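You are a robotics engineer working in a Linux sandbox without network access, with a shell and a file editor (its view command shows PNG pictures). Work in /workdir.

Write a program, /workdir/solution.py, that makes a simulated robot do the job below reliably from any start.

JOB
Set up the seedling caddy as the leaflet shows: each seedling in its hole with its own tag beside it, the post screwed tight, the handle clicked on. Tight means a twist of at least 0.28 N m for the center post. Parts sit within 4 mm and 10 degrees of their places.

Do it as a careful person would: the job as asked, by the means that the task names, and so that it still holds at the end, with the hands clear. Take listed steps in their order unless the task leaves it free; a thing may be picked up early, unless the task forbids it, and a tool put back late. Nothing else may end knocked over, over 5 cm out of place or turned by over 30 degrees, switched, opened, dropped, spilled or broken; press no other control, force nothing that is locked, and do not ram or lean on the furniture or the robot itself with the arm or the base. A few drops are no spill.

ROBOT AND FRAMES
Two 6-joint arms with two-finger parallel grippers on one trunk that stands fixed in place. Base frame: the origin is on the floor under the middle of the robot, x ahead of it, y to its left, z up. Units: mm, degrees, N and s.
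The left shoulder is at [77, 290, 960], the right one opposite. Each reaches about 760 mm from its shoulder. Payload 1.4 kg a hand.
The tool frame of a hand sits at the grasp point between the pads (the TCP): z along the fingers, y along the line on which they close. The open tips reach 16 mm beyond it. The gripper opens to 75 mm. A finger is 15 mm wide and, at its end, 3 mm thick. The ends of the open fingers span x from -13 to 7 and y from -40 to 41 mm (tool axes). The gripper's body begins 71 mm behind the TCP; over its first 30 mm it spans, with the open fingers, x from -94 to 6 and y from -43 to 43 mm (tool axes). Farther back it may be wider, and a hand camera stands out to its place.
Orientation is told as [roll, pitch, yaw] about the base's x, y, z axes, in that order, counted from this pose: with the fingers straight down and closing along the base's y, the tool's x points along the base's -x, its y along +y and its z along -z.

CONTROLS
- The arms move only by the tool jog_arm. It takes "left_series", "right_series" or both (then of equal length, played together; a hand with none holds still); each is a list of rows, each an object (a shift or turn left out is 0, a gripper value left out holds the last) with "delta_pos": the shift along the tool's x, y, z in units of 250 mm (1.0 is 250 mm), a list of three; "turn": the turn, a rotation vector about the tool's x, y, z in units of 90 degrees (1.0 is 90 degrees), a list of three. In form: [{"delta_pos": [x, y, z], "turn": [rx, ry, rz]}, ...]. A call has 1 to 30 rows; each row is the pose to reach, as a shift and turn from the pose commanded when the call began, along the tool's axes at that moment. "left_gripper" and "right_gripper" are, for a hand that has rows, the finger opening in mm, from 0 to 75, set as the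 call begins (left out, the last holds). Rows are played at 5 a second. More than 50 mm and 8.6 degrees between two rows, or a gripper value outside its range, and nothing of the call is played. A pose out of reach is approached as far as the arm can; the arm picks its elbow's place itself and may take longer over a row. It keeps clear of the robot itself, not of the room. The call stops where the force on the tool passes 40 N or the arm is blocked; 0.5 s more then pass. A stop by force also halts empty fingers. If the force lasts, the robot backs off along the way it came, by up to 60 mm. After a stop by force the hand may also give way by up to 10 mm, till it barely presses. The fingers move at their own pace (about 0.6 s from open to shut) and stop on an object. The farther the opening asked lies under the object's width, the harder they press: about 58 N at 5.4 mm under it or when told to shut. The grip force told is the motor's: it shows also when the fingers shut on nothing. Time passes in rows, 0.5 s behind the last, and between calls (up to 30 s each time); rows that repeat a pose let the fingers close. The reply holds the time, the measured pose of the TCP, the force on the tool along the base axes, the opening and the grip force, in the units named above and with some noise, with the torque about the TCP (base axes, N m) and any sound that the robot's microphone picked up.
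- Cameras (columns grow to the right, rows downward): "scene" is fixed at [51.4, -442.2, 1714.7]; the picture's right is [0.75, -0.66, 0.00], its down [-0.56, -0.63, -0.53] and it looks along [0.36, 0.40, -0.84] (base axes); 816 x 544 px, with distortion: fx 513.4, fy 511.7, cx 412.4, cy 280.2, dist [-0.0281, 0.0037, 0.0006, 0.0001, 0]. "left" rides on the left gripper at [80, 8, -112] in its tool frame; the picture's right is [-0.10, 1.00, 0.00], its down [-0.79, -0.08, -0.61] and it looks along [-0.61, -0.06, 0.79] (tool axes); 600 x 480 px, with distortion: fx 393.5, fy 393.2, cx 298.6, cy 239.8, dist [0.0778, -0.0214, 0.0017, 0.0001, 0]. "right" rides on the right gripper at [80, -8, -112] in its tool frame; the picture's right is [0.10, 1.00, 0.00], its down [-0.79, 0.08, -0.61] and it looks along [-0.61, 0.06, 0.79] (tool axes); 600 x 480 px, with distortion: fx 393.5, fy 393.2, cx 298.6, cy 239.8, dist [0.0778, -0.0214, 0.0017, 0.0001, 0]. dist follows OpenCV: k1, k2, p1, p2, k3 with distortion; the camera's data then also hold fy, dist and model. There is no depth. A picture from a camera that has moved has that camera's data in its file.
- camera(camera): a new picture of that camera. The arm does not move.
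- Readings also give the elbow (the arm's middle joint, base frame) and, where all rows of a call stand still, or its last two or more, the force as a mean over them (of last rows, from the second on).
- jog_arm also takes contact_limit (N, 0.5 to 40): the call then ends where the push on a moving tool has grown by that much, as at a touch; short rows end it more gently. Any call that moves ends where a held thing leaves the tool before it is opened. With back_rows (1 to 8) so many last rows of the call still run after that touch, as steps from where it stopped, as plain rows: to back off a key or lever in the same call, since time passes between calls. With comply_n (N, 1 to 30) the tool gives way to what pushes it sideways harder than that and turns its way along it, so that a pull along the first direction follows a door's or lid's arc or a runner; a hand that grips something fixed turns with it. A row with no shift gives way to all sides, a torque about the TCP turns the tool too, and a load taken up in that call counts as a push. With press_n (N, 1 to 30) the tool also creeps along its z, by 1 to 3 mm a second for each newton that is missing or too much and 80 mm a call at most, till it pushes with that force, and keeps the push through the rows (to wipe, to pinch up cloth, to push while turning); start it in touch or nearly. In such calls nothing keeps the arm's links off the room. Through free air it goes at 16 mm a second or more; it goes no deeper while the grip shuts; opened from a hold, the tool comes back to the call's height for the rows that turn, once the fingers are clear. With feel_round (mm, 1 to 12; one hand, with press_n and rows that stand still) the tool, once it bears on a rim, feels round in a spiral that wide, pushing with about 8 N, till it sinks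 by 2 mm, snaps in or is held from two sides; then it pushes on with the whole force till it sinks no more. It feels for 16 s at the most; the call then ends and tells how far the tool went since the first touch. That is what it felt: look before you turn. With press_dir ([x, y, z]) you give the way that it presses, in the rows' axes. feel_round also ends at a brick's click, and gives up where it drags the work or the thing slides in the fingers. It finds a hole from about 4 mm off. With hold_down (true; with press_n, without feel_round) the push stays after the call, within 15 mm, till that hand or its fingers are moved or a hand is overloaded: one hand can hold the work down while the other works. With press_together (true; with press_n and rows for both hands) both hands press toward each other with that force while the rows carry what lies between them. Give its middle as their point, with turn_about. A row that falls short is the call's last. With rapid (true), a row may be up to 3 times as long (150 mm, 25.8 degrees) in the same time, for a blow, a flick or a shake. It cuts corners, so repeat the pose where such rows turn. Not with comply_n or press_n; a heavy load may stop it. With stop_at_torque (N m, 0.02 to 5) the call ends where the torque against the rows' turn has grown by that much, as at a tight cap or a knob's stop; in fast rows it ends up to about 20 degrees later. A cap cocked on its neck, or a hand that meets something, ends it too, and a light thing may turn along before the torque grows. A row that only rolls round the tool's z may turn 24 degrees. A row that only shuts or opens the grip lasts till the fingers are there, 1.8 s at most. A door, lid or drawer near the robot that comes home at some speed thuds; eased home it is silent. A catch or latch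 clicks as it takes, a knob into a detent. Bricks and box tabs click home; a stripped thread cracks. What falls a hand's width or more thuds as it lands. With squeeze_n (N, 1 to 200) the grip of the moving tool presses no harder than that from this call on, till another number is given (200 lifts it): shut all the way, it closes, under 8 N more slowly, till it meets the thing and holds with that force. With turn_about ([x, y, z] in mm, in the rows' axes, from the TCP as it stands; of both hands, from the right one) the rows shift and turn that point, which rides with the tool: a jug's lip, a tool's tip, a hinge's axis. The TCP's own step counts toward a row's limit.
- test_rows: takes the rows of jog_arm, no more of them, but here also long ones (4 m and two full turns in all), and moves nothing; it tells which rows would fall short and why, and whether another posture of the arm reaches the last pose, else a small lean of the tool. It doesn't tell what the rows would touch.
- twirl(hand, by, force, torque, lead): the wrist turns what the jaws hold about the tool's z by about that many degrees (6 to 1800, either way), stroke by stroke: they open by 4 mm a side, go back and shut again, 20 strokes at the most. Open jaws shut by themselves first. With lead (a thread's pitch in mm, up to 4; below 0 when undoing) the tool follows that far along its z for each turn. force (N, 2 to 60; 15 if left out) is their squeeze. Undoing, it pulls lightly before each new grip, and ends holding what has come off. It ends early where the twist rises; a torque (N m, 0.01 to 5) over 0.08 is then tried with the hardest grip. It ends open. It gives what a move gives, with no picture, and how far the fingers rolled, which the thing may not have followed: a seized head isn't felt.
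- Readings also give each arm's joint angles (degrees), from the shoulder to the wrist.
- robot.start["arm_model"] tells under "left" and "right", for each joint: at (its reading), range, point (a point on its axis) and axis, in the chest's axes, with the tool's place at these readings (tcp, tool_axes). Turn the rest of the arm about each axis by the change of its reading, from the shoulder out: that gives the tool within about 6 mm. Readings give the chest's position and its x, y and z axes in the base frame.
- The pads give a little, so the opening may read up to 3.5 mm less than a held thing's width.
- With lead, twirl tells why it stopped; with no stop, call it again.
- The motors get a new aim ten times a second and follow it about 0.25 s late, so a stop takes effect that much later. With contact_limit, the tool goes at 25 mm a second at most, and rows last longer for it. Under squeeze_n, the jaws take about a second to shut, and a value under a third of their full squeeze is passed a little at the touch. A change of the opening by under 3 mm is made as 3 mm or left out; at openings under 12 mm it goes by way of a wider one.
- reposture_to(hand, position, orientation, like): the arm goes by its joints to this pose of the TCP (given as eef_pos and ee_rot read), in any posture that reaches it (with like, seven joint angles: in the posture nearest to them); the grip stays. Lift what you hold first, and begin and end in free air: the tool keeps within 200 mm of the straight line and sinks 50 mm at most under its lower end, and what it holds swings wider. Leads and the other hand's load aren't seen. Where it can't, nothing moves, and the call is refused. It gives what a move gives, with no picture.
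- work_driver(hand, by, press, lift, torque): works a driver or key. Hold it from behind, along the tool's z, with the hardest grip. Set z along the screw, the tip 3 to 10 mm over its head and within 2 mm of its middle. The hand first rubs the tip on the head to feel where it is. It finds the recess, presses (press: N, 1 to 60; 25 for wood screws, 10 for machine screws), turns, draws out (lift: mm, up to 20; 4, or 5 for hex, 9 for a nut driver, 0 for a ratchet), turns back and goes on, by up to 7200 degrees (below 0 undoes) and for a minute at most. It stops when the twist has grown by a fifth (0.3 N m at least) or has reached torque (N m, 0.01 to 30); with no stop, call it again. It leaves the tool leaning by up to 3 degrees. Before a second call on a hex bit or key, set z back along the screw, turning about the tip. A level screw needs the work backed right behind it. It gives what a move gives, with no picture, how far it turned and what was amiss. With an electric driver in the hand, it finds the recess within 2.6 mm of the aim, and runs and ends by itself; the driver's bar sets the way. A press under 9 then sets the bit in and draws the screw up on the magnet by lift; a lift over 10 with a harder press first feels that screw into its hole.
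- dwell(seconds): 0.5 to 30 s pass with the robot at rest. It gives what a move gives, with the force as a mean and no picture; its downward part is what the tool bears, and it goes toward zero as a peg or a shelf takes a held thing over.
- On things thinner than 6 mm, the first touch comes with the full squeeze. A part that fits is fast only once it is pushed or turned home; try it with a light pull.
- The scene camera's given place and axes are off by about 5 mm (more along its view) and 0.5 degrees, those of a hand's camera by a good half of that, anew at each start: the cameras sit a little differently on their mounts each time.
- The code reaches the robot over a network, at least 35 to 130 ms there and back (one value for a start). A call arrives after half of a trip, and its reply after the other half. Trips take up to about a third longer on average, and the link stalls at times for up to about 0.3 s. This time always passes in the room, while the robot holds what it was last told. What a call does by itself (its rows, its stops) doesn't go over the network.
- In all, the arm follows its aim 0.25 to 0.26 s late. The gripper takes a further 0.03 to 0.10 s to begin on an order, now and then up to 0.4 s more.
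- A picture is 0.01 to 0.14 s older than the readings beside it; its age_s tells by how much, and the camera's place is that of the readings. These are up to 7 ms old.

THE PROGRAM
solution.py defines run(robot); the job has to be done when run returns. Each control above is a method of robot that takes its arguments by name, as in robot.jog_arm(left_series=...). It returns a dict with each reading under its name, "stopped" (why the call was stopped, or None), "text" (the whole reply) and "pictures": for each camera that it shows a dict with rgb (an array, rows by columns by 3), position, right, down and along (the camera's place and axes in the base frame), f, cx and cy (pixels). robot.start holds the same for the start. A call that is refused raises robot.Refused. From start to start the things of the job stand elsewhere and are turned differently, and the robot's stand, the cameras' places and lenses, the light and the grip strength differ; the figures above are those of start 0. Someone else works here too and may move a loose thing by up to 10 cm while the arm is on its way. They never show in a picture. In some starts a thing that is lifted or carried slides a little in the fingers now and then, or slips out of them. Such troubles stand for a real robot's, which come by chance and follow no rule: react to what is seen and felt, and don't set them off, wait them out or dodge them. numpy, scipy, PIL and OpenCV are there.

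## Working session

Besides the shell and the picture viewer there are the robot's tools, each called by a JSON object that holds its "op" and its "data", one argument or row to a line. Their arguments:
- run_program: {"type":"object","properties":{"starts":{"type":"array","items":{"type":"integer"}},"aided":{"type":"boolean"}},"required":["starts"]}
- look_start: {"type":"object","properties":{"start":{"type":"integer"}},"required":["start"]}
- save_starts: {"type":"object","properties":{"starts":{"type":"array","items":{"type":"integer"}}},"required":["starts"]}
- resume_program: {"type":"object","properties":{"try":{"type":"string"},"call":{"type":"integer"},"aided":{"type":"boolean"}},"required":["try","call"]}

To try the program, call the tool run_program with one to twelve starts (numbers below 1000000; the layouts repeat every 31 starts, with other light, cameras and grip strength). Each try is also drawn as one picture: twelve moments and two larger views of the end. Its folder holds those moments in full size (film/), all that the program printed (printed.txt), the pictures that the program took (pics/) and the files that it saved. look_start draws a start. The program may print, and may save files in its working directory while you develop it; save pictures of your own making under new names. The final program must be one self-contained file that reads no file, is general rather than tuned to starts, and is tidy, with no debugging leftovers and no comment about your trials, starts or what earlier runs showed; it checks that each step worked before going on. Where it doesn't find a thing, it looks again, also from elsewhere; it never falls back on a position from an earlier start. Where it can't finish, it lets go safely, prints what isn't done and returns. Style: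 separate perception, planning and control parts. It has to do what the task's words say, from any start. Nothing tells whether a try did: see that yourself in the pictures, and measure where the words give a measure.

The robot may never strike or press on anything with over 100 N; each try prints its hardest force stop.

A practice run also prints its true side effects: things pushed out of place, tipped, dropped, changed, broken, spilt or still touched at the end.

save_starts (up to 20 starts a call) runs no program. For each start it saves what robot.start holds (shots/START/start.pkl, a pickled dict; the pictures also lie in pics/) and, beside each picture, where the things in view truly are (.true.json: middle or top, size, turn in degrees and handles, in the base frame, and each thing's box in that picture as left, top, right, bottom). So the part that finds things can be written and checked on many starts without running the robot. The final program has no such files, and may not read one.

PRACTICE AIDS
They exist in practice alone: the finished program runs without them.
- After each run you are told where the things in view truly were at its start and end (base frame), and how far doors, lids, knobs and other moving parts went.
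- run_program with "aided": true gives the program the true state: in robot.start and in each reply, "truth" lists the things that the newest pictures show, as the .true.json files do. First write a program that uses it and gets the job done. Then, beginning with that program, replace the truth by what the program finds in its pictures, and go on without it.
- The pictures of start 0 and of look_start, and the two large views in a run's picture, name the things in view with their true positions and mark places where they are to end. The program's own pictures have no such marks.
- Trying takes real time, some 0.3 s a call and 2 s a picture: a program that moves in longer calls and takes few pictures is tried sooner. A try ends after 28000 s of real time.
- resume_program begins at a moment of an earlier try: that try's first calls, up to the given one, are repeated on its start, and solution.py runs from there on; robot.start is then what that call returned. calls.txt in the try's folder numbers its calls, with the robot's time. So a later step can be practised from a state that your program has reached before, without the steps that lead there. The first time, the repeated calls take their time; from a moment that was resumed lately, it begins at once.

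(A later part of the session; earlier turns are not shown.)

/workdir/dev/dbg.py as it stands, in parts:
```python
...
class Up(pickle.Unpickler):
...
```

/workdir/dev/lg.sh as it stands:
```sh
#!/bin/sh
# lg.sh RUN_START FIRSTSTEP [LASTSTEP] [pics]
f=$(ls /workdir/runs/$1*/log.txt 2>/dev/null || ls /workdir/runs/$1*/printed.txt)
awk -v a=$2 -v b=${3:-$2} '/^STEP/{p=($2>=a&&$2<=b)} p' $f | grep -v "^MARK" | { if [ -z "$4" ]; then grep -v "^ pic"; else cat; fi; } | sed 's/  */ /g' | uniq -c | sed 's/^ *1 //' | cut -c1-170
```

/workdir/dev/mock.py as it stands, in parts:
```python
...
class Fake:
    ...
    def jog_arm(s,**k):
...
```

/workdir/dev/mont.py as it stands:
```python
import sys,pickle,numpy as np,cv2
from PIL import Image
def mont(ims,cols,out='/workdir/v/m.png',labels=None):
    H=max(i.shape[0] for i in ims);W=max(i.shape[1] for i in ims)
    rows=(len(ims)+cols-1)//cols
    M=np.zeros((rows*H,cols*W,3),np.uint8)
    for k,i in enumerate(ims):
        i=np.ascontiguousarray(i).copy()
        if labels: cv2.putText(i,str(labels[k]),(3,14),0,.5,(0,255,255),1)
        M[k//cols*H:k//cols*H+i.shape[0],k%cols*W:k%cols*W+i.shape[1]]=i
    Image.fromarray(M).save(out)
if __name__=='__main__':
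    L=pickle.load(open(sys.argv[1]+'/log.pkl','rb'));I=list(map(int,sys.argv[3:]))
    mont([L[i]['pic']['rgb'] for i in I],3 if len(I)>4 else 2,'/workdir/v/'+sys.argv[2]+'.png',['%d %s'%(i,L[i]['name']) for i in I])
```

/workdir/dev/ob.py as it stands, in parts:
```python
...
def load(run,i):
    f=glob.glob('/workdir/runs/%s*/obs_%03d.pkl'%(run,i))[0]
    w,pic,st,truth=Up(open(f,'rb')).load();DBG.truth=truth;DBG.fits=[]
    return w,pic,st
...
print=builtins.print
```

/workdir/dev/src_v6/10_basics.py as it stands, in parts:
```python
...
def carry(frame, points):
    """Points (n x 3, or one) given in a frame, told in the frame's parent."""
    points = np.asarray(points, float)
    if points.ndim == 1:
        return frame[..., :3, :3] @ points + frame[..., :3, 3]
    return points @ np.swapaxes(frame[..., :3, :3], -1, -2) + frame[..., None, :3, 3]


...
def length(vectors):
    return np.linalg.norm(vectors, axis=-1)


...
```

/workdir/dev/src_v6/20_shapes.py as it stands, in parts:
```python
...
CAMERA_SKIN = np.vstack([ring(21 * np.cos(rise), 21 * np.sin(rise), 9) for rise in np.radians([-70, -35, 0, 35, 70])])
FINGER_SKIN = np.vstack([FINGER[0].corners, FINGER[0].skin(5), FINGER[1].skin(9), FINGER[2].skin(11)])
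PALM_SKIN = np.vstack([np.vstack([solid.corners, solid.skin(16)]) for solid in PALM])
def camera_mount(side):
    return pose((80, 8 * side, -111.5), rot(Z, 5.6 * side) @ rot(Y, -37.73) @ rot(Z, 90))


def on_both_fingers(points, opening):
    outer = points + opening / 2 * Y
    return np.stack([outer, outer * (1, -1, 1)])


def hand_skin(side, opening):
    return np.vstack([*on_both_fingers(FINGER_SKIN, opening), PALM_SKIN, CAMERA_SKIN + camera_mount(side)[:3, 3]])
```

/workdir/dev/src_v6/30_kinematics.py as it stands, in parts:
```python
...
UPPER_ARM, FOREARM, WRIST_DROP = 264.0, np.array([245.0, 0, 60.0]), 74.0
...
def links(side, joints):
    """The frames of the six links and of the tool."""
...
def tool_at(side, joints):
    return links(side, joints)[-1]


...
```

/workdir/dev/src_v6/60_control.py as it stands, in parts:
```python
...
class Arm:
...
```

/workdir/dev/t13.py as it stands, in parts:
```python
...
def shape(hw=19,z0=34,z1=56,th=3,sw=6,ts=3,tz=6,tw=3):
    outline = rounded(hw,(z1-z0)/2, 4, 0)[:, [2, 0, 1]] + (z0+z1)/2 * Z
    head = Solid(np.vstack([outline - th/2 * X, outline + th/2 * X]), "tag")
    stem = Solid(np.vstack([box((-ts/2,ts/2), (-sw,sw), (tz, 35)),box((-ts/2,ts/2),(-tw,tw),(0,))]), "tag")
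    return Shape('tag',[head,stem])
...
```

```bash
cd /workdir/dev; diff -rq src src_v6; for s in 124 154; do echo == $s; ./lg.sh 037_start$s 16 16 | grep -v "spotted\|twist\|stroke\|torque grew" | cut -c1-130 | awk 'NR<=14 || /Trouble|PLAN|down|after/' | head -30; done; cat ed.py; cat t43.py | head -30
```

```text
== 124
STEP 16 screw the post tight t=898 real 1049
PLAN t=910 post L cost 4.6 tilt 3>13 az 154>-90 [-28.85 352.08 9.05] STOPOVER
 before post seen [-154.43 222.12 15.72] yaw -152.3 tilt 97.2 true [-206. 211. 7.] yaw 135.0 tilt 99 err [0.02 0.77 2.04]
 width 25.8 57.9 [-0.25 0. -0.13 0. 0. 0. ]
 held post UNSEEN [-155.17 223.64 51.71] yaw -151.8 tilt 97.3 true [-206. 212. 43.] yaw 136.0 tilt 99 err [-0.66 1.02 2.02]
 down [-1.18 -0.54 2.28] [1.3, 0.2, 2.9]
 after post seen [-33.66 352.91 8.16] yaw 92.2 tilt 85.3 true [-34. 300. 12.] yaw 170.0 tilt 86 err [-0.13 0.09 0.52]
PLAN t=946 post L cost 1.5 tilt 36>50 az 89>45 [ 0. 0. 53.5] 
 before post seen [-32.33 352.72 8.59] yaw 92.2 tilt 85.5 true [-34. 300. 12.] yaw 170.0 tilt 86 err [ 1.04 -0.11 0.73]
 width 26.0 58.0 [-1.2 -0.31 -0.08 0.3 -0.26 0.14]
 held post seen [-33.16 354.91 43.73] yaw 90.2 tilt 85.9 true [-34. 301. 47.] yaw 169.0 tilt 86 err [0.04 1.06 0.54]
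 hover [-0.39 -2.33 7.31]
 peck [0. 0.] [-1.38 -0.78 -1.58] [-2.4, 1.6, -0.1]
 seen [-0.33 -0.06 -1.24]
Trouble: the post does not go in
 down [ 0.32 -0.53 0.13] [2.5, -0.4, 1.6]
 after post seen [-0.14 0.47 53.36] yaw 89.4 tilt 0.9 true [ 0. 0. 106.] yaw 113.0 tilt 0 err [-0.12 -0.38 0.35]
== 154
STEP 16 screw the post tight t=891 real 1026
PLAN t=903 post L cost 4.5 tilt 1>2 az 102>60 [-66.69 344.9 9.48] STOPOVER
 before post seen [-97.47 201.23 8.65] yaw 2.8 tilt 85.1 true [-148. 188. 12.] yaw -64.0 tilt 86 err [-0.3 -1.06 1.19]
 width 26.4 54.5 [-1.3 2.94 0.46 -0.21 -0.1 -1.93]
 held post seen [-95.44 201.42 44.86] yaw 4.0 tilt 85.5 true [-145. 187. 48.] yaw -64.0 tilt 86 err [-0.93 -1.18 0.98]
 down [-0.56 -2.83 1.58] [1.3, -0.2, 4.3]
 after post seen [-63.15 341.46 7.82] yaw 65.6 tilt 85.4 true [-91. 297. 12.] yaw -21.0 tilt 86 err [ 0.5 -0.75 0.03]
Trouble: the post is not where it was
PLAN t=954 post L cost 2.8 tilt 36>50 az 59>45 [ 0. 0. 53.5] 
 before post seen [-62.52 341.8 7.2 ] yaw 66.0 tilt 85.6 true [-91. 297. 12.] yaw -21.0 tilt 86 err [ 1.23 -0.48 -0.7 ]
 width 26.2 54.8 [ 1.85 -1.67 0.93 0.7 0.88 -0.95]
 held post seen [-61.18 341.95 44.61] yaw 74.1 tilt 86.4 true [-88. 296. 48.] yaw -21.0 tilt 86 err [ 0.35 0.15 -0.02]
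 hover [-1.28 -1.07 8.14]
 peck [0. 0.] [-1.2 -0.65 8.75] [0.8, -1.4, 0.4]
Trouble: the post has slid in the fingers
 down [ 0.9 0.87 -0.49] [3.0, -1.8, 0.1]
 after post seen [ 0.5 -0.23 52.86] yaw 88.5 tilt 0.5 true [ 0. 0. 106.] yaw 64.0 tilt 0 err [ 0.16 -0.51 -0.14]
def sub(f,a,b):
    import glob
    f=glob.glob('/workdir/dev/src/%s*'%f)[0]
    s=open(f).read();assert s.count(a)==1,(f,a,s.count(a));open(f,'w').write(s.replace(a,b))
def between(f,a,b,new):
    import glob
    f=glob.glob('/workdir/dev/src/%s*'%f)[0]
    s=open(f).read();assert s.count(a)==1,(f,a,s.count(a));i=s.index(a);j=s.index(b,i+1) if b else len(s);open(f,'w').write(s[:i]+new+s[j:])
from ob import *
ims=[];L=[]
for a in sys.argv[1:]:
    run,k=a.split(':');w,pic,st=load(run,int(k));t=[t for t in w.things if t.held][0]
    if t.sighted is None: t.sighted=t.in_tool
    v=View(pic);o=Observer(w,v,st)
    w.pictures+=1;o.calibration.arrive(st);v.frame=o.calibration.camera(st);o.carry_along();v.hide_fingers(o.calibration.tool(st),st.opening);o.follow_caddy()
    for f in (o.measure(t),o.measure(t,True)):
        im=zoomfit(v,*edges_of(v,t.shape,f.frame,w.solids([t])),size=360,gain=1.6,reach=2);c=np.zeros((360,360,3),np.uint8);c[:im.shape[0],:im.shape[1]]=im[:360,:360];ims.append(c);L.append('%s %d/%d'%(a[4:],f.agreed,f.seen))
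mont(ims,4,labels=L)
```

```bash
cd /workdir/dev; ./lg.sh 037_start124 16 16 | grep -v "spotted\|twist\|stroke\|torque grew" | cut -c1-130 | sed -n '13,22p;56,70p'; ./lg.sh 037_start154 16 16 | grep -v "twist\|stroke\|torque grew" | cut -c1-150 | sed -n '12,28p'
```

```text
 peck [0. 0.] [-1.38 -0.78 -1.58] [-2.4, 1.6, -0.1]
 seen [-0.33 -0.06 -1.24]
 peck [0.86 0.25] [-0.54 -0.97 -0.95] [-3.1, 2.9, 0.6]
 seen [-0.4 -0.97 -1.16]
 peck [1.77 1.35] [-0.56 -1.16 -1.34] [-1.8, 3.5, -0.2]
 seen [-0.34 -0.93 -1.27]
 peck [2.64 2.63] [-0.2 -0.4 -0.58] [-2.0, 2.4, 0.4]
 seen [-0.27 -0.89 -1.23]
 peck [3.46 3.88] [-0.32 -0.98 -1.28] [-1.8, 3.2, -1.3]
 seen [-0.13 -0.95 -1.33]
 seen [ 0.04 -0.55 -2.22]
 peck [8.4 8.4] [ 0.04 -0.58 -2.35] [-0.7, 1.8, 0.0]
 seen [ 0.06 -0.51 -2.35]
 peck [8.4 8.4] [ 0.06 -0.51 -2.35] [-0.9, 2.2, 0.4]
 seen [ 0.06 -0.52 -2.39]
Trouble: the post does not go in
 hover [-2.99 2.48 1.62]
 peck [0. 0.] [-0.02 -0.54 -6.35] [-1.4, -0.3, 0.7]
 seen [ 0.33 -0.15 -6.3 ]
 down [ 0.32 -0.53 0.13] [2.5, -0.4, 1.6]
 after post seen [-0.14 0.47 53.36] yaw 89.4 tilt 0.9 true [ 0. 0. 106.] yaw 113.0 tilt 0 err [-0.12 -0.38 0.35]
 held post seen [-61.18 341.95 44.61] yaw 74.1 tilt 86.4 true [-88. 296. 48.] yaw -21.0 tilt 86 err [ 0.35 0.15 -0.02]
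 spotted post seen [-0.24 -1.81 67.69] yaw -135.0 tilt 0.2 true [ -1. -3. 121.] yaw -159.0 tilt 0 err [ 0.6 1.2 -0.31]
 hover [-1.28 -1.07 8.14]
 peck [0. 0.] [-1.2 -0.65 8.75] [0.8, -1.4, 0.4]
 spotted post seen [-0.26 -2.01 67.59] yaw -134.9 tilt 0.3 true [ -1. -3. 121.] yaw -159.0 tilt 0 err [ 0.55 1.18 -0.41]
 seen [-1.29 -1.22 8.05]
 peck [1.11 0.85] [0.32 0.34 9.79] [-0.2, -0.8, 0.7]
 spotted post seen [ 0.65 -1.13 69.26] yaw -134.6 tilt 0.6 true [ 0. -1. 122.] yaw -159.0 tilt 1 err [0.17 0.06 0.26]
 seen [-0.38 -0.26 9.72]
 peck [2. 1.25] [ 2.45 -0.37 11.36] [1.1, -0.6, 0.4]
 spotted post seen [ 3.45 -0.87 71.09] yaw -134.8 tilt 0.8 true [ 2. -2. 124.] yaw -159.0 tilt 1 err [0.72 0.94 0.08]
 seen [ 2.42 0.03 11.55]
 peck [0.52 1.85] [ 1.01 2.63 12.3 ] [-0.9, 0.2, 0.8]
 spotted post seen [ 2.21 2.05 71.77] yaw -134.8 tilt 1.0 true [ 1. 1. 125.] yaw -159.0 tilt 1 err [ 0.38 0.68 -0.24]
 seen [ 1.03 2.97 12.24]
 peck [0.01 0.4 ] [ 1.76 2.86 14.85] [-0.1, -1.1, 1.7]
 spotted post seen [ 2.84 1.74 74.24] yaw -134.5 tilt 1.1 true [ 1. 1. 128.] yaw -159.0 tilt 1 err [ 0.91 0.44 -0.77]
```

```bash
cd /workdir/dev; ./lg.sh 037_start154 16 16 pics | grep -v "twist\|stroke\|torque grew" | cut -c1-150 | awk '/PLAN t=954/{p=1} p' | grep -v "spotted\|^ seen" | head -40
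```

```text
PLAN t=954 post L cost 2.8 tilt 36>50 az 59>45 [ 0. 0. 53.5] 
 before post seen [-62.52 341.8 7.2 ] yaw 66.0 tilt 85.6 true [-91. 297. 12.] yaw -21.0 tilt 86 err [ 1.23 -0.48 -0.7 ]
 pic 118 c461 L 0.1s 16 PoHa | po:100/120 
 width 26.2 54.8 [ 1.85 -1.67 0.93 0.7 0.88 -0.95]
 held post seen [-61.18 341.95 44.61] yaw 74.1 tilt 86.4 true [-88. 296. 48.] yaw -21.0 tilt 86 err [ 0.35 0.15 -0.02]
 pic 119 c464 L 0.6s 16 SeSeTaTa | pl:10/13 po:56/95 po:56/94 
 pic 120 c467 R 0.5s 16 PoSeSePlSeSeSeSeTaTaTaTaTaTa | pl:164/182 po:45/48 
 hover [-1.28 -1.07 8.14]
 peck [0. 0.] [-1.2 -0.65 8.75] [0.8, -1.4, 0.4]
 pic 121 c472 R 0.4s 16 PoSeSePlSeSeSeSeTaTaTaTaTaTa | pl:162/177 po:45/48 
 peck [1.11 0.85] [0.32 0.34 9.79] [-0.2, -0.8, 0.7]
 pic 122 c475 R 0.5s 16 PoSeSePlSeSeSeSeTaTaTaTaTaTa | pl:164/177 po:46/49 
 peck [2. 1.25] [ 2.45 -0.37 11.36] [1.1, -0.6, 0.4]
 pic 123 c478 R 0.5s 16 PoSeSePlSeSeSeSeTaTaTaTaTaTa | pl:166/177 po:46/49 
 pic 124 c480 R 0.4s 16 PoSeSePlSeSeSeSeTaTaTaTaTaTa | pl:172/183 po:46/50 
 peck [0.52 1.85] [ 1.01 2.63 12.3 ] [-0.9, 0.2, 0.8]
 pic 125 c482 R 0.4s 16 PoSeSePlSeSeSeSeTaTaTaTaTaTa | pl:166/180 po:46/49 
 peck [0.01 0.4 ] [ 1.76 2.86 14.85] [-0.1, -1.1, 1.7]
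 pic 126 c485 R 0.4s 16 PoSeSePlSeSeSeSeTaTaTaTaTaTa | pl:167/180 po:48/50 
 peck [-0.93 -0.84] [ 2.42 2.79 21.2 ] [0.3, 0.3, 0.8]
 pic 127 c488 R 0.4s 16 PoSeSePlSeSeSeSeTaTaTaTaTaTa | pl:171/185 po:47/50 
 pic 128 c490 R 0.5s 16 PoSeSePlSeSeSeSeTaTaTaTaTaTa | pl:171/185 po:45/50 
 peck [-2.28 -2.03] [ 0.7 2.69 21.81] [1.1, -0.9, 0.9]
 pic 129 c492 R 0.5s 16 PoSeSePlSeSeSeSeTaTaTaTaTaTa | pl:173/189 po:46/48 
 peck [-2.33 -3.33] [ 1.07 0.83 25.29] [-0.3, -1.0, 1.3]
 pic 130 c495 R 0.4s 16 PoSeSePlSeSeSeSeTaTaTaTaTaTa | pl:169/183 po:46/49 
 peck [-2.66 -4.76] [ 0.61 -0.03 21.05] [0.8, -1.9, 0.1]
 pic 131 c498 R 0.7s 16 PoSeSePlSeSeSeSeTaTaTaTaTaTa | pl:166/178 po:46/49 
 pic 132 c500 R 0.7s 16 PoSeSePlSeSeSeSeTaTaTaTaTaTa | pl:169/181 po:50/52 
 peck [-3.98 -4.51] [-1.03 -0.13 24.14] [2.4, -3.6, 1.1]
 pic 133 c502 R 0.8s 16 PoSeSePlSeSeSeSeTaTaTaTaTaTa | pl:168/183 po:45/48 
 peck [-3.82 -2.71] [-1.18 0.46 26.56] [-0.5, 0.3, -0.1]
 pic 134 c505 R 0.4s 16 PoSeSePlSeSeSeSeTaTaTaTaTaTa | pl:166/181 po:46/49 
 peck [-1.71 -3.6 ] [ 0.12 -1.5 26.04] [0.1, -1.7, 1.5]
 pic 135 c508 R 0.4s 16 PoSeSePlSeSeSeSeTaTaTaTaTaTa | pl:165/180 po:47/50 
 pic 136 c510 R 0.5s 16 PoSeSePlSeSeSeSeTaTaTaTaTaTa | pl:165/179 po:51/52 
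 peck [-2.61 -1.64] [-0.22 1.2 24.69] [0.0, -1.2, 0.7]
 pic 137 c512 R 0.5s 16 PoSeSePlSeSeSeSeTaTaTaTaTaTa | pl:173/190 po:47/49 
 peck [-3.41 -0.92] [ 0.08 1.6 27.63] [1.0, -1.1, 0.8]
 pic 138 c515 R 0.5s 16 PoSeSePlSeSeSeSeTaTaTaTaTaTa | pl:163/185 po:45/50 
```

```bash
cd /workdir/runs/037_start154*/; ls | grep -v "^obs_\|^ov_\|^mark"; sed -n '462,475p' calls.txt | cut -c1-260; cd /workdir/dev; cat src/30_kinematics.py | sed -n 5,79p; cat ob.py | head -20
```

```text
calls.txt
film
film.png
log.txt
pics
printed.txt
solution.py
462 971.5 s jog_arm
463 973.8 s jog_arm
464 973.9 s camera
465 976.0 s jog_arm
466 982.3 s jog_arm
467 982.4 s camera
468 983.7 s jog_arm
469 984.5 s jog_arm
470 985.2 s jog_arm
471 986.0 s jog_arm
472 986.1 s camera
473 988.2 s jog_arm
474 990.7 s jog_arm
475 990.8 s camera
# ---------------------------------------------------------------------------------------------------

SIDES = {"left": 1, "right": -1}
LOWEST = np.array([-148, -88, 26, -88, 2, -118.0])
HIGHEST = np.array([173, 118, 175, 88, 178, 118.0])
UPPER_ARM, FOREARM, WRIST_DROP = 264.0, np.array([245.0, 0, 60.0]), 74.0
WRIST_TO_TOOL = np.array([-44, 0, -166.3])


def shoulder(side):
    return np.array([60.0, 300.0 * side, 960.0])


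def links(side, joints):
    """The frames of the six links and of the tool."""
    q = np.moveaxis(np.asarray(joints, float), -1, 0)
    steps = [pose(shoulder(side), rot(Z, -side * q[0])), pose(20 * X, rot(Y, q[1])),
             pose(UPPER_ARM * Z, rot(Y, q[2] - 90)), pose(FOREARM, rot(Y, q[3] - 90)),
             pose(-WRIST_DROP * Z, rot(X, side * (q[4] - 90))), pose(axes=rot(Z, side * q[5])),
             pose(WRIST_TO_TOOL, FINGERS_DOWN)]
    return list(itertools.accumulate(steps, np.matmul))


def tool_at(side, joints):
    return links(side, joints)[-1]


def arm_solids(side, joints, tool, opening):
    """Envelopes of an arm's limbs and hand, each with its pose."""
    fingers = [padded(corners, 1.5) for solid in FINGER for corners in on_both_fingers(solid.corners, opening)]
    hand = [*fingers, *PALM, Solid(CAMERA_SKIN + camera_mount(side)[:3, 3])]
    limbs = [padded([0 * Z, end], 50) for end in (UPPER_ARM * Z, FOREARM, -WRIST_DROP * Z)]
    return [(solid, tool) for solid in hand] + list(zip(limbs, links(side, joints)[1:]))


def joints_for(side, frames):
    """Joint angles for tool poses. A pose out of reach gives a straight elbow, which is out of range."""
    wrist = carry(frames, WRIST_TO_TOOL) - shoulder(side)
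    swing = heading(wrist)
    local = rot(Z, -swing) @ frames[..., :3, :3] @ FINGERS_DOWN
    pitch = np.arctan2(local[..., 0, 2], local[..., 2, 2])
    sway = np.degrees(np.arcsin(np.clip(-local[..., 1, 2], -1, 1)))
    roll = np.degrees(np.arctan2(local[..., 1, 0], local[..., 1, 1]))
    out = length(wrist[..., :2]) - 20 + WRIST_DROP * np.sin(pitch)
    up = wrist[..., 2] + WRIST_DROP * np.cos(pitch)
    span, fore = np.maximum(np.hypot(out, up), 1), length(FOREARM)
    bend = np.arccos(np.clip((span ** 2 - UPPER_ARM ** 2 - fore ** 2) / (2 * UPPER_ARM * fore), -1, 1))
    lift = np.degrees(np.arctan2(out, up) - np.arctan2(fore * np.sin(bend), UPPER_ARM + fore * np.cos(bend)))
    elbow = np.degrees(bend + np.arctan2(FOREARM[2], FOREARM[0]))
    return np.stack([-side * swing, lift, elbow, np.degrees(pitch) + 180 - lift - elbow, 90 + side * sway,
                     side * roll], -1)


def span_of(elbow):
    """The distance from the shoulder to the forearm's end."""
    return length(UPPER_ARM * Z + rot(Y, elbow - 90) @ FOREARM)


def room_left(joints):
    """Degrees to the nearest end of a joint's range, or mm to the stretched arm if that is less."""
    in_range = np.minimum(joints - LOWEST, HIGHEST - joints).min(-1)
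    return np.minimum(in_range, span_of(LOWEST[2]) - span_of(joints[..., 2]))


def joint_axes(side, joints):
    """Each joint's axis and a point on it."""
    frames = np.stack(links(side, joints)[:6], -3)
    local = np.array([-side * Z, Y, Y, Y, side * X, side * Z])
    return np.einsum("...jab,jb->...ja", frames[..., :3, :3], local), frames[..., :3, 3]


def joint_torques(side, joints, point, force, torque=np.zeros(3)):
    """The joint torques (N m) that amount to a force at a point and a torque."""
    axes, pivots = joint_axes(side, joints)
    return np.sum(axes * (np.cross(np.asarray(point)[..., None, :] - pivots, force) / 1000 + torque), -1)
import glob,sys
exec(open('/workdir/dev/sol.py').read()+open('/workdir/dev/dbg.py').read().replace('Observer.observe=observe',''))
from mont import mont
def load(run,i):
    f=glob.glob('/workdir/runs/%s*/obs_%03d.pkl'%(run,i))[0]
    w,pic,st,truth=Up(open(f,'rb')).load();DBG.truth=truth;DBG.fits=[]
    return w,pic,st
def replay(run,i):
    w,pic,st=load(run,i);v=View(pic);o=Observer(w,v,st);o.observe();return w,v,o
def base_img(v):
    im=np.clip(v.rgb,0,255).astype(np.uint8).copy();im[~v.free]//=2;im[~v.free,2]+=40;return im
def zoomfit(v,P,N,colour,size=700,z=None,reach=4,gain=1):
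    u=v.pixels(P);lo=np.maximum(u.min(0)-12,0).astype(int);hi=np.minimum(u.max(0)+12,v.size).astype(int)
    z=z or min(8,size/max(hi-lo))
    im=cv2.resize(np.clip(v.rgb*gain,0,255).astype(np.uint8)[lo[1]:hi[1],lo[0]:hi[0]],None,fx=z,fy=z,interpolation=cv2.INTER_CUBIC)
    o,f=nearest_edges(v,u,N,np.full(len(u),float(reach)),colour)
    for a,n,oo,ff in zip(u,N,o,f):
        c=tuple(np.round((a-lo+.5)*z-.5).astype(int).tolist())
        cv2.circle(im,c,2,(0,255,255) if ff and abs(oo)<1.2 else (255,0,255) if ff else (255,0,0),-1)
        if ff: cv2.line(im,c,tuple(np.round((a+n*oo-lo+.5)*z-.5).astype(int).tolist()),(255,255,255),1)
```

```bash
cd /workdir/dev; cat > t50.py <<'E'
from ob import *
import builtins
for i in (119,120,121,122,123,125,126,127,129,133,138):
    w,pic,st=load('037_start154',i)
    h=w.bystander or st
    builtins.print(i,'read',h.read,'cmd-read',h.command-h.read,'| spot',st.read if w.bystander else '')
    if w.bystander:
        a=links(1,h.read);b=links(-1,st.read)
        builtins.print('     tool',a[-1][:3,3],b[-1][:3,3],'elbow',a[2][:3,3],b[2][:3,3],'wrist',a[4][:3,3],b[4][:3,3])
E
python3 t50.py
```

```text
119 read [ 41.64  41.62  68.02  69.03 139.34  84.76] cmd-read [-0.2   0.24  0.58 -1.4   0.37 -0.34] | spot 
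120 read [ 41.45  41.5   70.27  66.26 139.35  84.56] cmd-read [-0.12 -0.14  1.27 -1.47  0.64 -0.29] | spot [ 14.33  51.1   46.99  81.51  45.59 -85.51]
     tool [460.4  76.6 907. ] [ 498.78 -100.15  927.19] elbow [ 206.1   170.94 1157.72] [ 278.44 -244.2  1125.78] wrist [ 395.22    3.89 1048.62] [ 522.14 -181.95 1076.7 ]
121 read [ 41.45  41.59  70.23  66.34 139.36  84.66] cmd-read [-0.3   0.41  4.15 -5.61 -0.64 -1.8 ] | spot [ 14.35  51.14  46.93  81.52  45.59 -85.51]
     tool [460.3  76.8 906.5] [498.84 -99.96 927.2 ] elbow [ 206.35  170.77 1157.45] [ 278.52 -244.1  1125.65] wrist [ 395.33    3.89 1048.11] [ 522.21 -181.77 1076.7 ]
122 read [ 41.41  41.55  70.15  66.51 139.85  84.96] cmd-read [-0.35  0.96  3.93 -5.62 -0.91 -2.33] | spot [ 14.36  51.12  46.97  81.49  45.58 -85.52]
     tool [461.2  78.  908. ] [498.8  -99.87 927.11] elbow [ 206.32  170.96 1157.58] [ 278.48 -244.07 1125.69] wrist [ 395.42    4.2  1048.78] [ 522.17 -181.7  1076.61]
123 read [ 41.37  41.76  69.6   66.48 140.24  84.62] cmd-read [-0.43  0.89  4.39 -5.75 -1.02 -2.18] | spot [ 14.38  51.16  46.93  81.49  45.57 -85.53]
     tool [463.5  77.6 909.5] [498.86 -99.67 927.04] elbow [ 206.96  170.56 1156.92] [ 278.56 -243.98 1125.58] wrist [ 396.67    3.46 1049.6 ] [ 522.23 -181.53 1076.52]
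125 read [ 41.43  41.21  70.46  66.43 140.46  84.74] cmd-read [-0.19  1.27  3.96 -5.58 -1.07 -1.97] | spot [ 14.42  51.25  46.8   81.51  45.58 -85.5 ]
     tool [461.4  79.6 910.2] [499.   -99.29 926.82] elbow [ 205.41  171.68 1158.6 ] [ 278.79 -243.75 1125.23] wrist [ 394.57    4.74 1049.92] [ 522.42 -181.12 1076.31]
126 read [ 41.44  41.4   69.6   67.32 140.56  85.11] cmd-read [-0.15  1.08  4.68 -6.36 -1.49 -2.16] | spot [ 14.42  51.29  46.79  81.49  45.57 -85.51]
     tool [461.9  79.3 912.7] [499.07 -99.2  926.64] elbow [ 205.87  171.19 1158.01] [ 278.87 -243.7  1125.11] wrist [ 395.07    4.13 1052.26] [ 522.5  -181.04 1076.12]
127 read [ 41.66  41.65  67.88  69.17 140.87  85.56] cmd-read [ 0.03  0.98  6.15 -7.85 -1.7  -2.34] | spot [ 14.43  51.32  46.74  81.5   45.56 -85.52]
     tool [461.9  78.  918.9] [499.13 -99.1  926.56] elbow [ 206.01  170.07 1157.26] [ 278.96 -243.65 1124.99] wrist [ 394.75    2.13 1057.92] [ 522.58 -180.96 1076.03]
129 read [ 42.    41.69  67.8   69.7  141.19  85.98] cmd-read [ 0.05  0.89  6.41 -8.25 -1.75 -2.28] | spot [ 14.44  51.32  46.77  81.47  45.55 -85.53]
     tool [460.1  77.1 919.5] [499.11 -99.01 926.48] elbow [ 205.35  169.12 1157.14] [ 278.94 -243.62 1125.  ] wrist [ 392.63    0.48 1057.96] [ 522.56 -180.89 1075.94]
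133 read [ 42.46  41.95  66.82  71.03 141.29  86.94] cmd-read [-0.2   0.55  7.27 -9.24 -2.28 -2.73] | spot [ 14.44  51.46  46.54  81.6   45.61 -85.63]
     tool [458.2  74.3 922. ] [499.47 -99.07 926.24] elbow [ 204.97  167.36 1156.33] [ 279.35 -243.51 1124.47] wrist [ 390.54   -2.43 1060.3 ] [ 522.89 -180.8  1075.79]
138 read [ 42.22  41.69  66.72  71.17 141.88  86.72] cmd-read [-0.45  0.72  7.71 -9.71 -2.37 -3.11] | spot [ 14.48  51.45  46.72  81.44  45.58 -85.62]
     tool [460.   77.1 925.5] [499.28 -98.68 925.62] elbow [ 204.83  168.58 1157.15] [ 279.27 -243.37 1124.52] wrist [ 391.42   -0.73 1062.73] [ 522.82 -180.46 1075.11]
```

```bash
cd /workdir/dev; cp /workdir/solution.py /tmp/sol_keep.py; cat > /workdir/solution.py <<'E'
import numpy as np
from scipy.spatial.transform import Rotation
def run(robot):
    r=robot.start
    print(r['text'][:900])
    def down(r,mm):
        R=Rotation.from_euler('xyz',r['left_ee_rot'],degrees=True).as_matrix()@np.diag([-1.,1,-1])
        return [{'delta_pos':(R.T@np.array([0,0,-mm*k/4/250])).tolist()} for k in (1,2,3,4,4)]
    print('TEST',robot.test_rows(left_series=down(r,12))['text'][:900])
    r=robot.jog_arm(left_series=down(r,12))
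    print('DOWN',r['stopped'],[k for k in r if not k.startswith(('left','right'))],r['text'][:1200])
    r=robot.jog_arm(left_series=down(r,-25))
    print('UP',r['stopped'],r['text'][:500])
    r=robot.jog_arm(left_series=down(r,35))
    print('DOWN',r['stopped'],r['text'][:500])
E
```

```text
(no output)
```

{"op": "resume_program", "data": {
  "try": "037_start154",
  "call": 471
}}

```text
start 154: the program ran to its end; ended at 990 s after 4 calls; force stops 0; side effects: caddy post is still touched; picture: runs/038_start154/film.png
truly, at the start (base frame, mm): cup plate middle [494.0, 365.0, 764.0], turned -90.0 degrees; collard seedling middle [549.0, -111.0, 794.0], turned -100.0 degrees; collard tag middle [359.0, -280.0, 778.0], turned -90.0 degrees; kohlrabi seedling middle [471.0, -89.0, 794.0], turned 145.0 degrees; kohlrabi tag middle [309.0, -280.0, 778.0], turned -90.0 degrees; mustard seedling middle [549.0, -195.0, 795.0], turned -88.0 degrees; mustard tag middle [309.0, -110.0, 778.0], turned -90.0 degrees; mustard seedling middle [407.0, -306.0, 795.0], turned 83.0 degrees; mustard tag middle [359.0, -195.0, 778.0], turned -90.0 degrees; collard seedling middle [422.0, -187.0, 794.0], turned -77.0 degrees; collard tag middle [359.0, -110.0, 778.0], turned -90.0 degrees; kohlrabi seedling middle [505.0, -403.0, 763.0], turned -17.0 degrees; kohlrabi tag middle [309.0, -195.0, 778.0], turned -90.0 degrees; center post middle [315.0, 273.0, 762.0], turned 14.0 degrees; carry handle middle [270.0, 366.0, 761.0], turned 83.0 degrees; caddy board middle [444.0, 80.0, 754.0], turned -90.0 degrees
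truly, at the end (base frame, mm): cup plate middle [464.0, 80.0, 783.0], turned 89.0 degrees; collard seedling middle [420.0, 160.0, 798.0], turned -71.0 degrees; collard tag middle [549.0, 79.0, 808.0], turned -91.0 degrees; kohlrabi seedling middle [421.0, 81.0, 798.0], turned 135.0 degrees; kohlrabi tag middle [549.0, -1.0, 808.0], turned -91.0 degrees; mustard seedling middle [507.0, 160.0, 799.0], turned -142.0 degrees; mustard tag middle [549.0, 159.0, 808.0], turned -91.0 degrees; mustard seedling middle [422.0, 1.0, 799.0], turned -16.0 degrees; mustard tag middle [378.0, 1.0, 808.0], turned -90.0 degrees; collard seedling middle [507.0, 80.0, 798.0], turned -95.0 degrees; collard tag middle [379.0, 161.0, 808.0], turned -91.0 degrees; kohlrabi seedling middle [507.0, 1.0, 798.0], turned 53.0 degrees; kohlrabi tag middle [380.0, 81.0, 808.0], turned -90.0 degrees; center post middle [463.0, 78.0, 869.0], turned -159.0 degrees; carry handle middle [270.0, 366.0, 761.0], turned 83.0 degrees; green drip tray middle [464.0, 80.0, 780.0], turned -90.0 degrees

right_joint angles: [14.3, 51.1, 0.0, 46.9, 81.6, 45.5, -85.5]
right_elbow: [278.0, -243.9, 1126.0]
left joints allow a turn about the tool's z of: [0.0, -30.0]
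chest position: [-0.1, 0.0, 959.9]
chest axes: [[1.0, 0.0, 0.0], [0.0, 1.0, 0.0], [0.0, 0.0, 1.0]]
TEST left hand would fall short: row 2, 3, 4, 5 (row 2: the arm would meet the other arm; short by 5.0 mm and 0.0 degrees; no clear posture reaches the last pose from here; it does with the tool turned by [-7.0, -7.0, -11.0] degrees about the base axes)
DOWN None ['stopped', 'text', 'clock', 'chest position', 'chest axes', 'pictures'] clock: 987.0
left_eef_pos: [460.6, 76.8, 905.9]
left_ee_rot: [3.3, -49.3, 42.6]
left_contact_force: [0.6, -1.4, 1.2]
left_torque: [0.04, 0.05, 0.01]
left_grip_width: 25.9
left_finger_force: 55.5
left_joint angles: [41.4, 41.6, 0.0, 70.4, 66.1, 139.4, 84.6]
left_elbow: [205.9, 170.8, 1157.9]
left hand out of reach, approached as far as the arm can: row 2 (row 2: the arm would meet the other arm; short by 5.0 mm and 0.0 degrees)
right_eef_pos: [498.6, -100.2, 927.5]
right_ee_rot: [3.9, -44.4, 98.4]
right_contact_force: [-3.9, -0.3, 0.1]
right_torque: [-0.03, 0.01, 0.02]
right_grip_width: 75.0
right_finger_force: 0.1
right_joint angles: [14.3, 51.1, 0.0, 46.9, 81.6, 45.5, -85.5]
right_elbow: [278.0, -243.9, 1126.0]
left joints allow a turn about the tool's z of: [0.0, -30.0]
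chest position: [-0.1, 0.0, 959.9]
chest axes: [[1.0, 0.0, 0.0], [0.0, 1.0, 0.0], [0.0, 0.0, 1.0]]
UP None clock: 988.6
left_eef_pos: [461.4, 76.6, 920.2]
left_ee_rot: [3.7, -49.3, 42.2]
left_contact_force: [-2.0, 1.2, -1.6]
left_torque: [-0.08, -0.06, 0.02]
left_grip_width: 25.9
left_finger_force: 55.1
left_joint angles: [41.4, 41.6, 0.0, 67.1, 69.6, 139.4, 84.5]
left_elbow: [206.1, 171.0, 1157.0]
right_eef_pos: [498.6, -100.2, 927.4]
right_ee_rot: [3.9, -44.4, 98.4]
right_contact_force: [-4.1, -0.6, 0.0]
right_torque: [-0.03, 0.01, -0.06]
right_grip_width: 75.0
right_finger_force: 0.2
right_joint a
DOWN None clock: 990.0
left_eef_pos: [460.0, 76.9, 904.4]
left_ee_rot: [3.4, -49.3, 42.4]
left_contact_force: [-0.6, 0.4, 0.1]
left_torque: [0.01, 0.05, -0.02]
left_grip_width: 25.9
left_finger_force: 54.6
left_joint angles: [41.5, 41.6, 0.0, 70.8, 65.8, 139.4, 84.6]
left_elbow: [206.1, 171.0, 1157.0]
left hand out of reach, approached as far as the arm can: row 4 (row 4: the arm would meet the other arm; short by 9.0 mm and 0.0 degrees)
right_eef_pos: [498.6, -100.1, 927.4]
right_ee_rot: [3.9, -44.4, 98.
```

```bash
cd /workdir/dev; cp /tmp/sol_keep.py /workdir/solution.py; cat > t51.py <<'E'
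from ob import *
import builtins
from scipy.spatial import cKDTree
def parts(side,q,op):
    t=tool_at(side,q);L=links(side,q)
    P={'finger':carry(t,np.vstack(on_both_fingers(FINGER_SKIN,op))),'palm':carry(t,PALM_SKIN),'cam':carry(t,CAMERA_SKIN+camera_mount(side)[:3,3])}
    for n,e,f in zip(('upper','fore','drop'),(UPPER_ARM*Z,FOREARM,-WRIST_DROP*Z),(L[1],L[2],L[3])): P[n]=carry(f,np.linspace(0*Z,e,30))
    return P
def gaps(h,st):
    A=parts(h.side,h.read,h.opening);B=parts(st.side,st.read,st.opening)
    return sorted((round(cKDTree(A[a]).query(B[b])[0].min()),a,b) for a in A for b in B)[:4]
for i in (121,123,126,127,129,133,138):
    w,pic,st=load('037_start154',i);builtins.print(i,gaps(w.bystander,st))
# all spotter pictures in run 037
import re
for run in sorted(glob.glob('/workdir/runs/037*')):
    out={}
    for l in open(run+'/log.txt'):
        m=re.match(r' pic (\d+) ',l)
        if m: last=int(m.group(1))
        if l.startswith('     hover'):
            w,pic,st=load(run.split('/')[-1],last)
            if w.bystander: out[last]=gaps(w.bystander,st)[0]
    builtins.print(run[-8:],sorted(out.values())[:3])
E
python3 t51.py
```

```text
121 [(56, 'palm', 'finger'), (73, 'palm', 'palm'), (98, 'drop', 'finger'), (103, 'finger', 'finger')]
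123 [(55, 'palm', 'finger'), (71, 'palm', 'palm'), (97, 'drop', 'finger'), (102, 'cam', 'finger')]
126 [(57, 'palm', 'finger'), (73, 'palm', 'palm'), (98, 'drop', 'finger'), (103, 'cam', 'finger')]
127 [(58, 'palm', 'finger'), (72, 'palm', 'palm'), (98, 'drop', 'finger'), (103, 'cam', 'finger')]
129 [(57, 'palm', 'finger'), (72, 'palm', 'palm'), (97, 'drop', 'finger'), (103, 'finger', 'finger')]
133 [(57, 'palm', 'finger'), (72, 'palm', 'palm'), (97, 'drop', 'finger'), (101, 'finger', 'finger')]
138 [(58, 'palm', 'finger'), (73, 'palm', 'palm'), (98, 'drop', 'finger'), (104, 'cam', 'finger')]
start124 [(39, 'palm', 'finger'), (41, 'palm', 'finger'), (43, 'palm', 'finger')]
start127 [(27, 'finger', 'finger'), (32, 'palm', 'finger'), (36, 'palm', 'finger')]
start129 [(39, 'palm', 'finger'), (44, 'palm', 'finger'), (45, 'palm', 'finger')]
start130 [(34, 'finger', 'finger'), (37, 'palm', 'finger'), (47, 'palm', 'finger')]
start132 [(36, 'cam', 'finger'), (41, 'palm', 'finger'), (42, 'palm', 'finger')]
start137 [(28, 'palm', 'finger'), (37, 'palm', 'finger'), (39, 'palm', 'finger')]
start140 [(33, 'palm', 'finger'), (37, 'palm', 'finger'), (38, 'finger', 'finger')]
start142 [(39, 'cam', 'palm'), (41, 'palm', 'finger'), (45, 'palm', 'finger')]
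start146 [(32, 'palm', 'finger'), (35, 'palm', 'finger'), (35, 'palm', 'finger')]
start148 [(52, 'palm', 'finger'), (57, 'palm', 'finger'), (71, 'palm', 'finger')]
start150 [(42, 'palm', 'finger'), (44, 'palm', 'finger'), (48, 'finger', 'finger')]
start154 [(40, 'palm', 'finger'), (43, 'finger', 'finger'), (47, 'palm', 'finger')]
```

```bash
cd /workdir/dev; cat t45.py; cat > t52.py <<'E'
from ob import *
import builtins,re
for run in sorted(glob.glob('/workdir/runs/037*')):
    out=[]
    for f in sorted(glob.glob(run+'/obs_*.pkl')):
        w,pic,st,truth=Up(open(f,'rb')).load()
        h=w.bystander
        if h is not None:
            d=np.abs(h.command-h.read)/Arm.FRICTION
            if d.max()>5: out.append((int(f[-7:-4]),round(d.max(),1)))
    builtins.print(run[-8:],out[:30])
E
python3 t52.py
```

```text
from ob import *
def job(run,m):
    DBG.calls,j,extra=Up(open(glob.glob('/workdir/runs/%s*/mark_%s.pkl'%(run,m))[0],'rb')).load();return j
if __name__=='__main__':
  j=job('037_start148','s11');w=j.world;b=TAG_BERTHS[2];t=j.choose(b);print(w.caddy[:3,3])
  for mk in (0,1):
    e=Errand(j.planner,t,b,1,mk)
    for st in e.stations:
        fr=w.caddy@b.poses;c=st.bound(fr,e.grasps)
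        for i,g in zip(*np.nonzero(c<NEVER)):
            tool=fr[i]@e.grasps[g];ex=st.rate(fr[i],e.grasps[g])[0]
            print(mk,st.side,i,g,'tilt %.0f az %.0f'%(angle_between(tool[:3,2],-Z),heading(tool[:3,2])),'bound %.1f'%c[i,g],'room %.1f'%j.planner.room(st.side,tool),'gap %.1f'%st.obstacles.clearance(tool,st.open_hand,9.),ex) if i==0 or 1 else 0
start124 [(124, np.float64(6.5)), (125, np.float64(6.2)), (126, np.float64(6.5)), (128, np.float64(7.5)), (129, np.float64(7.5)), (130, np.float64(7.7)), (131, np.float64(5.3)), (132, np.float64(9.1)), (133, np.float64(9.3)), (134, np.float64(9.1)), (135, np.float64(5.1)), (136, np.float64(9.3)), (137, np.float64(8.6)), (138, np.float64(8.4)), (139, np.float64(5.5)), (140, np.float64(8.4)), (141, np.float64(7.9)), (142, np.float64(7.8)), (143, np.float64(6.5)), (144, np.float64(8.2)), (145, np.float64(7.7)), (146, np.float64(7.9)), (147, np.float64(6.3)), (148, np.float64(8.2)), (149, np.float64(7.7)), (150, np.float64(8.1)), (151, np.float64(6.7)), (152, np.float64(8.6)), (153, np.float64(7.8)), (154, np.float64(7.9))]
start127 []
start129 [(124, np.float64(13.2))]
start130 []
start132 []
start137 []
start140 []
start142 []
start146 []
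start148 []
start150 []
start154 [(121, np.float64(7.0)), (122, np.float64(7.0)), (123, np.float64(7.3)), (124, np.float64(8.0)), (125, np.float64(7.0)), (126, np.float64(7.9)), (127, np.float64(10.2)), (128, np.float64(10.1)), (129, np.float64(10.7)), (130, np.float64(12.1)), (131, np.float64(11.4)), (132, np.float64(14.5)), (133, np.float64(12.1)), (134, np.float64(13.3)), (135, np.float64(12.1)), (136, np.float64(16.4)), (137, np.float64(13.3)), (138, np.float64(12.9)), (139, np.float64(13.8)), (140, np.float64(14.6)), (141, np.float64(12.0)), (142, np.float64(11.5)), (143, np.float64(13.8)), (144, np.float64(14.9)), (145, np.float64(17.0)), (146, np.float64(40.0))]
```

```bash
cd /workdir/dev; cat > t51.py <<'E'
from ob import *
import builtins,re
from scipy.spatial import cKDTree
def near(h,st):
    a=tool_at(h.side,h.read);b=tool_at(st.side,st.read)
    A=hand_skin(h.side,h.opening);B=hand_skin(st.side,st.opening)
    d,i=cKDTree(carry(a,A)).query(carry(b,B));k=d.argmin()
    La=links(h.side,h.read)
    Bw=carry(b,B)
    return 'gap %.0f holder pt %s spotter pt %s | to wrist %.0f to fore end %.0f  tcp-tcp %.0f'%(d[k],A[i[k]].round(),B[k].round(),length(Bw-La[4][:3,3]).min(),length(Bw-La[3][:3,3]).min(),length(a[:3,3]-b[:3,3]))
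for r,i in (('037_start154',121),('037_start154',138),('037_start124',124),('037_start124',140)):
    w,pic,st=load(r,i);builtins.print('BAD',near(w.bystander,st))
rows=[]
for run in sorted(glob.glob('/workdir/runs/037*')):
    for l in open(run+'/log.txt'):
        m=re.match(r' pic (\d+) ',l)
        if m: last=int(m.group(1))
        if l.startswith('     seen'):
            w,pic,st=load(run.split('/')[-1],last)
            if w.bystander and not (run[-3:] in('154','124') and 120<last<156): rows.append(near(w.bystander,st)+' '+[t for t in w.things if t.held][0].shape.name)
for key in (lambda s:float(s.split('to wrist ')[1].split()[0]),lambda s:float(s.split()[1])):
    seen=set()
    for s in sorted(rows,key=key):
        k=(s.split('holder')[1].split('|')[0],s.split()[-1])
        if k not in seen and len(seen)<7: seen.add(k);builtins.print(s)
    builtins.print()
E
python3 t51.py
```

```text
BAD gap 56 holder pt [ -34.  -39. -186.] spotter pt [-94.  62. -56.] | to wrist 98 to fore end 131  tcp-tcp 182
BAD gap 58 holder pt [ -34.  -39. -172.] spotter pt [-94.  62. -56.] | to wrist 98 to fore end 139  tcp-tcp 180
BAD gap 47 holder pt [ -34.   39. -200.] spotter pt [-94.  62. -56.] | to wrist 99 to fore end 90  tcp-tcp 218
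BAD gap 46 holder pt [ -34.   39. -200.] spotter pt [-94.  62. -56.] | to wrist 98 to fore end 89  tcp-tcp 216
gap 16 holder pt [ -83.   10. -200.] spotter pt [-24.  37.  -9.] | to wrist 67 to fore end 55  tcp-tcp 230 post
gap 40 holder pt [ -34.  -39. -172.] spotter pt [-94. -25. -56.] | to wrist 80 to fore end 109  tcp-tcp 137 tag
gap 34 holder pt [ -16.   28. -200.] spotter pt [-94. -50. -56.] | to wrist 81 to fore end 104  tcp-tcp 165 tag
gap 40 holder pt [ -16.   28. -186.] spotter pt [-94. -50. -56.] | to wrist 82 to fore end 113  tcp-tcp 155 tag
gap 44 holder pt [ -21.  -31. -172.] spotter pt [-94.  25. -56.] | to wrist 83 to fore end 110  tcp-tcp 133 tag
gap 27 holder pt [-94. -43. -71.] spotter pt [-7. 38. 15.] | to wrist 85 to fore end 98  tcp-tcp 156 handle
gap 44 holder pt [ -34.  -39. -186.] spotter pt [-94. -25. -56.] | to wrist 85 to fore end 100  tcp-tcp 141 tag

gap 16 holder pt [ -83.   10. -200.] spotter pt [-24.  37.  -9.] | to wrist 67 to fore end 55  tcp-tcp 230 post
gap 27 holder pt [-94. -43. -71.] spotter pt [-7. 38. 15.] | to wrist 85 to fore end 98  tcp-tcp 156 handle
gap 34 holder pt [ -16.   28. -200.] spotter pt [-94. -50. -56.] | to wrist 81 to fore end 104  tcp-tcp 165 tag
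gap 35 holder pt [ -25.  -33. -200.] spotter pt [-94.  31. -56.] | to wrist 86 to fore end 77  tcp-tcp 185 tag
gap 35 holder pt [ 77.  25. -99.] spotter pt [-94.  25. -56.] | to wrist 160 to fore end 170  tcp-tcp 73 post
gap 36 holder pt [  70.   10. -135.] spotter pt [-85. -44. -53.] | to wrist 100 to fore end 132  tcp-tcp 104 tag
gap 37 holder pt [-78.  43. -87.] spotter pt [ 6. 40. 15.] | to wrist 117 to fore end 165  tcp-tcp 137 handle
```

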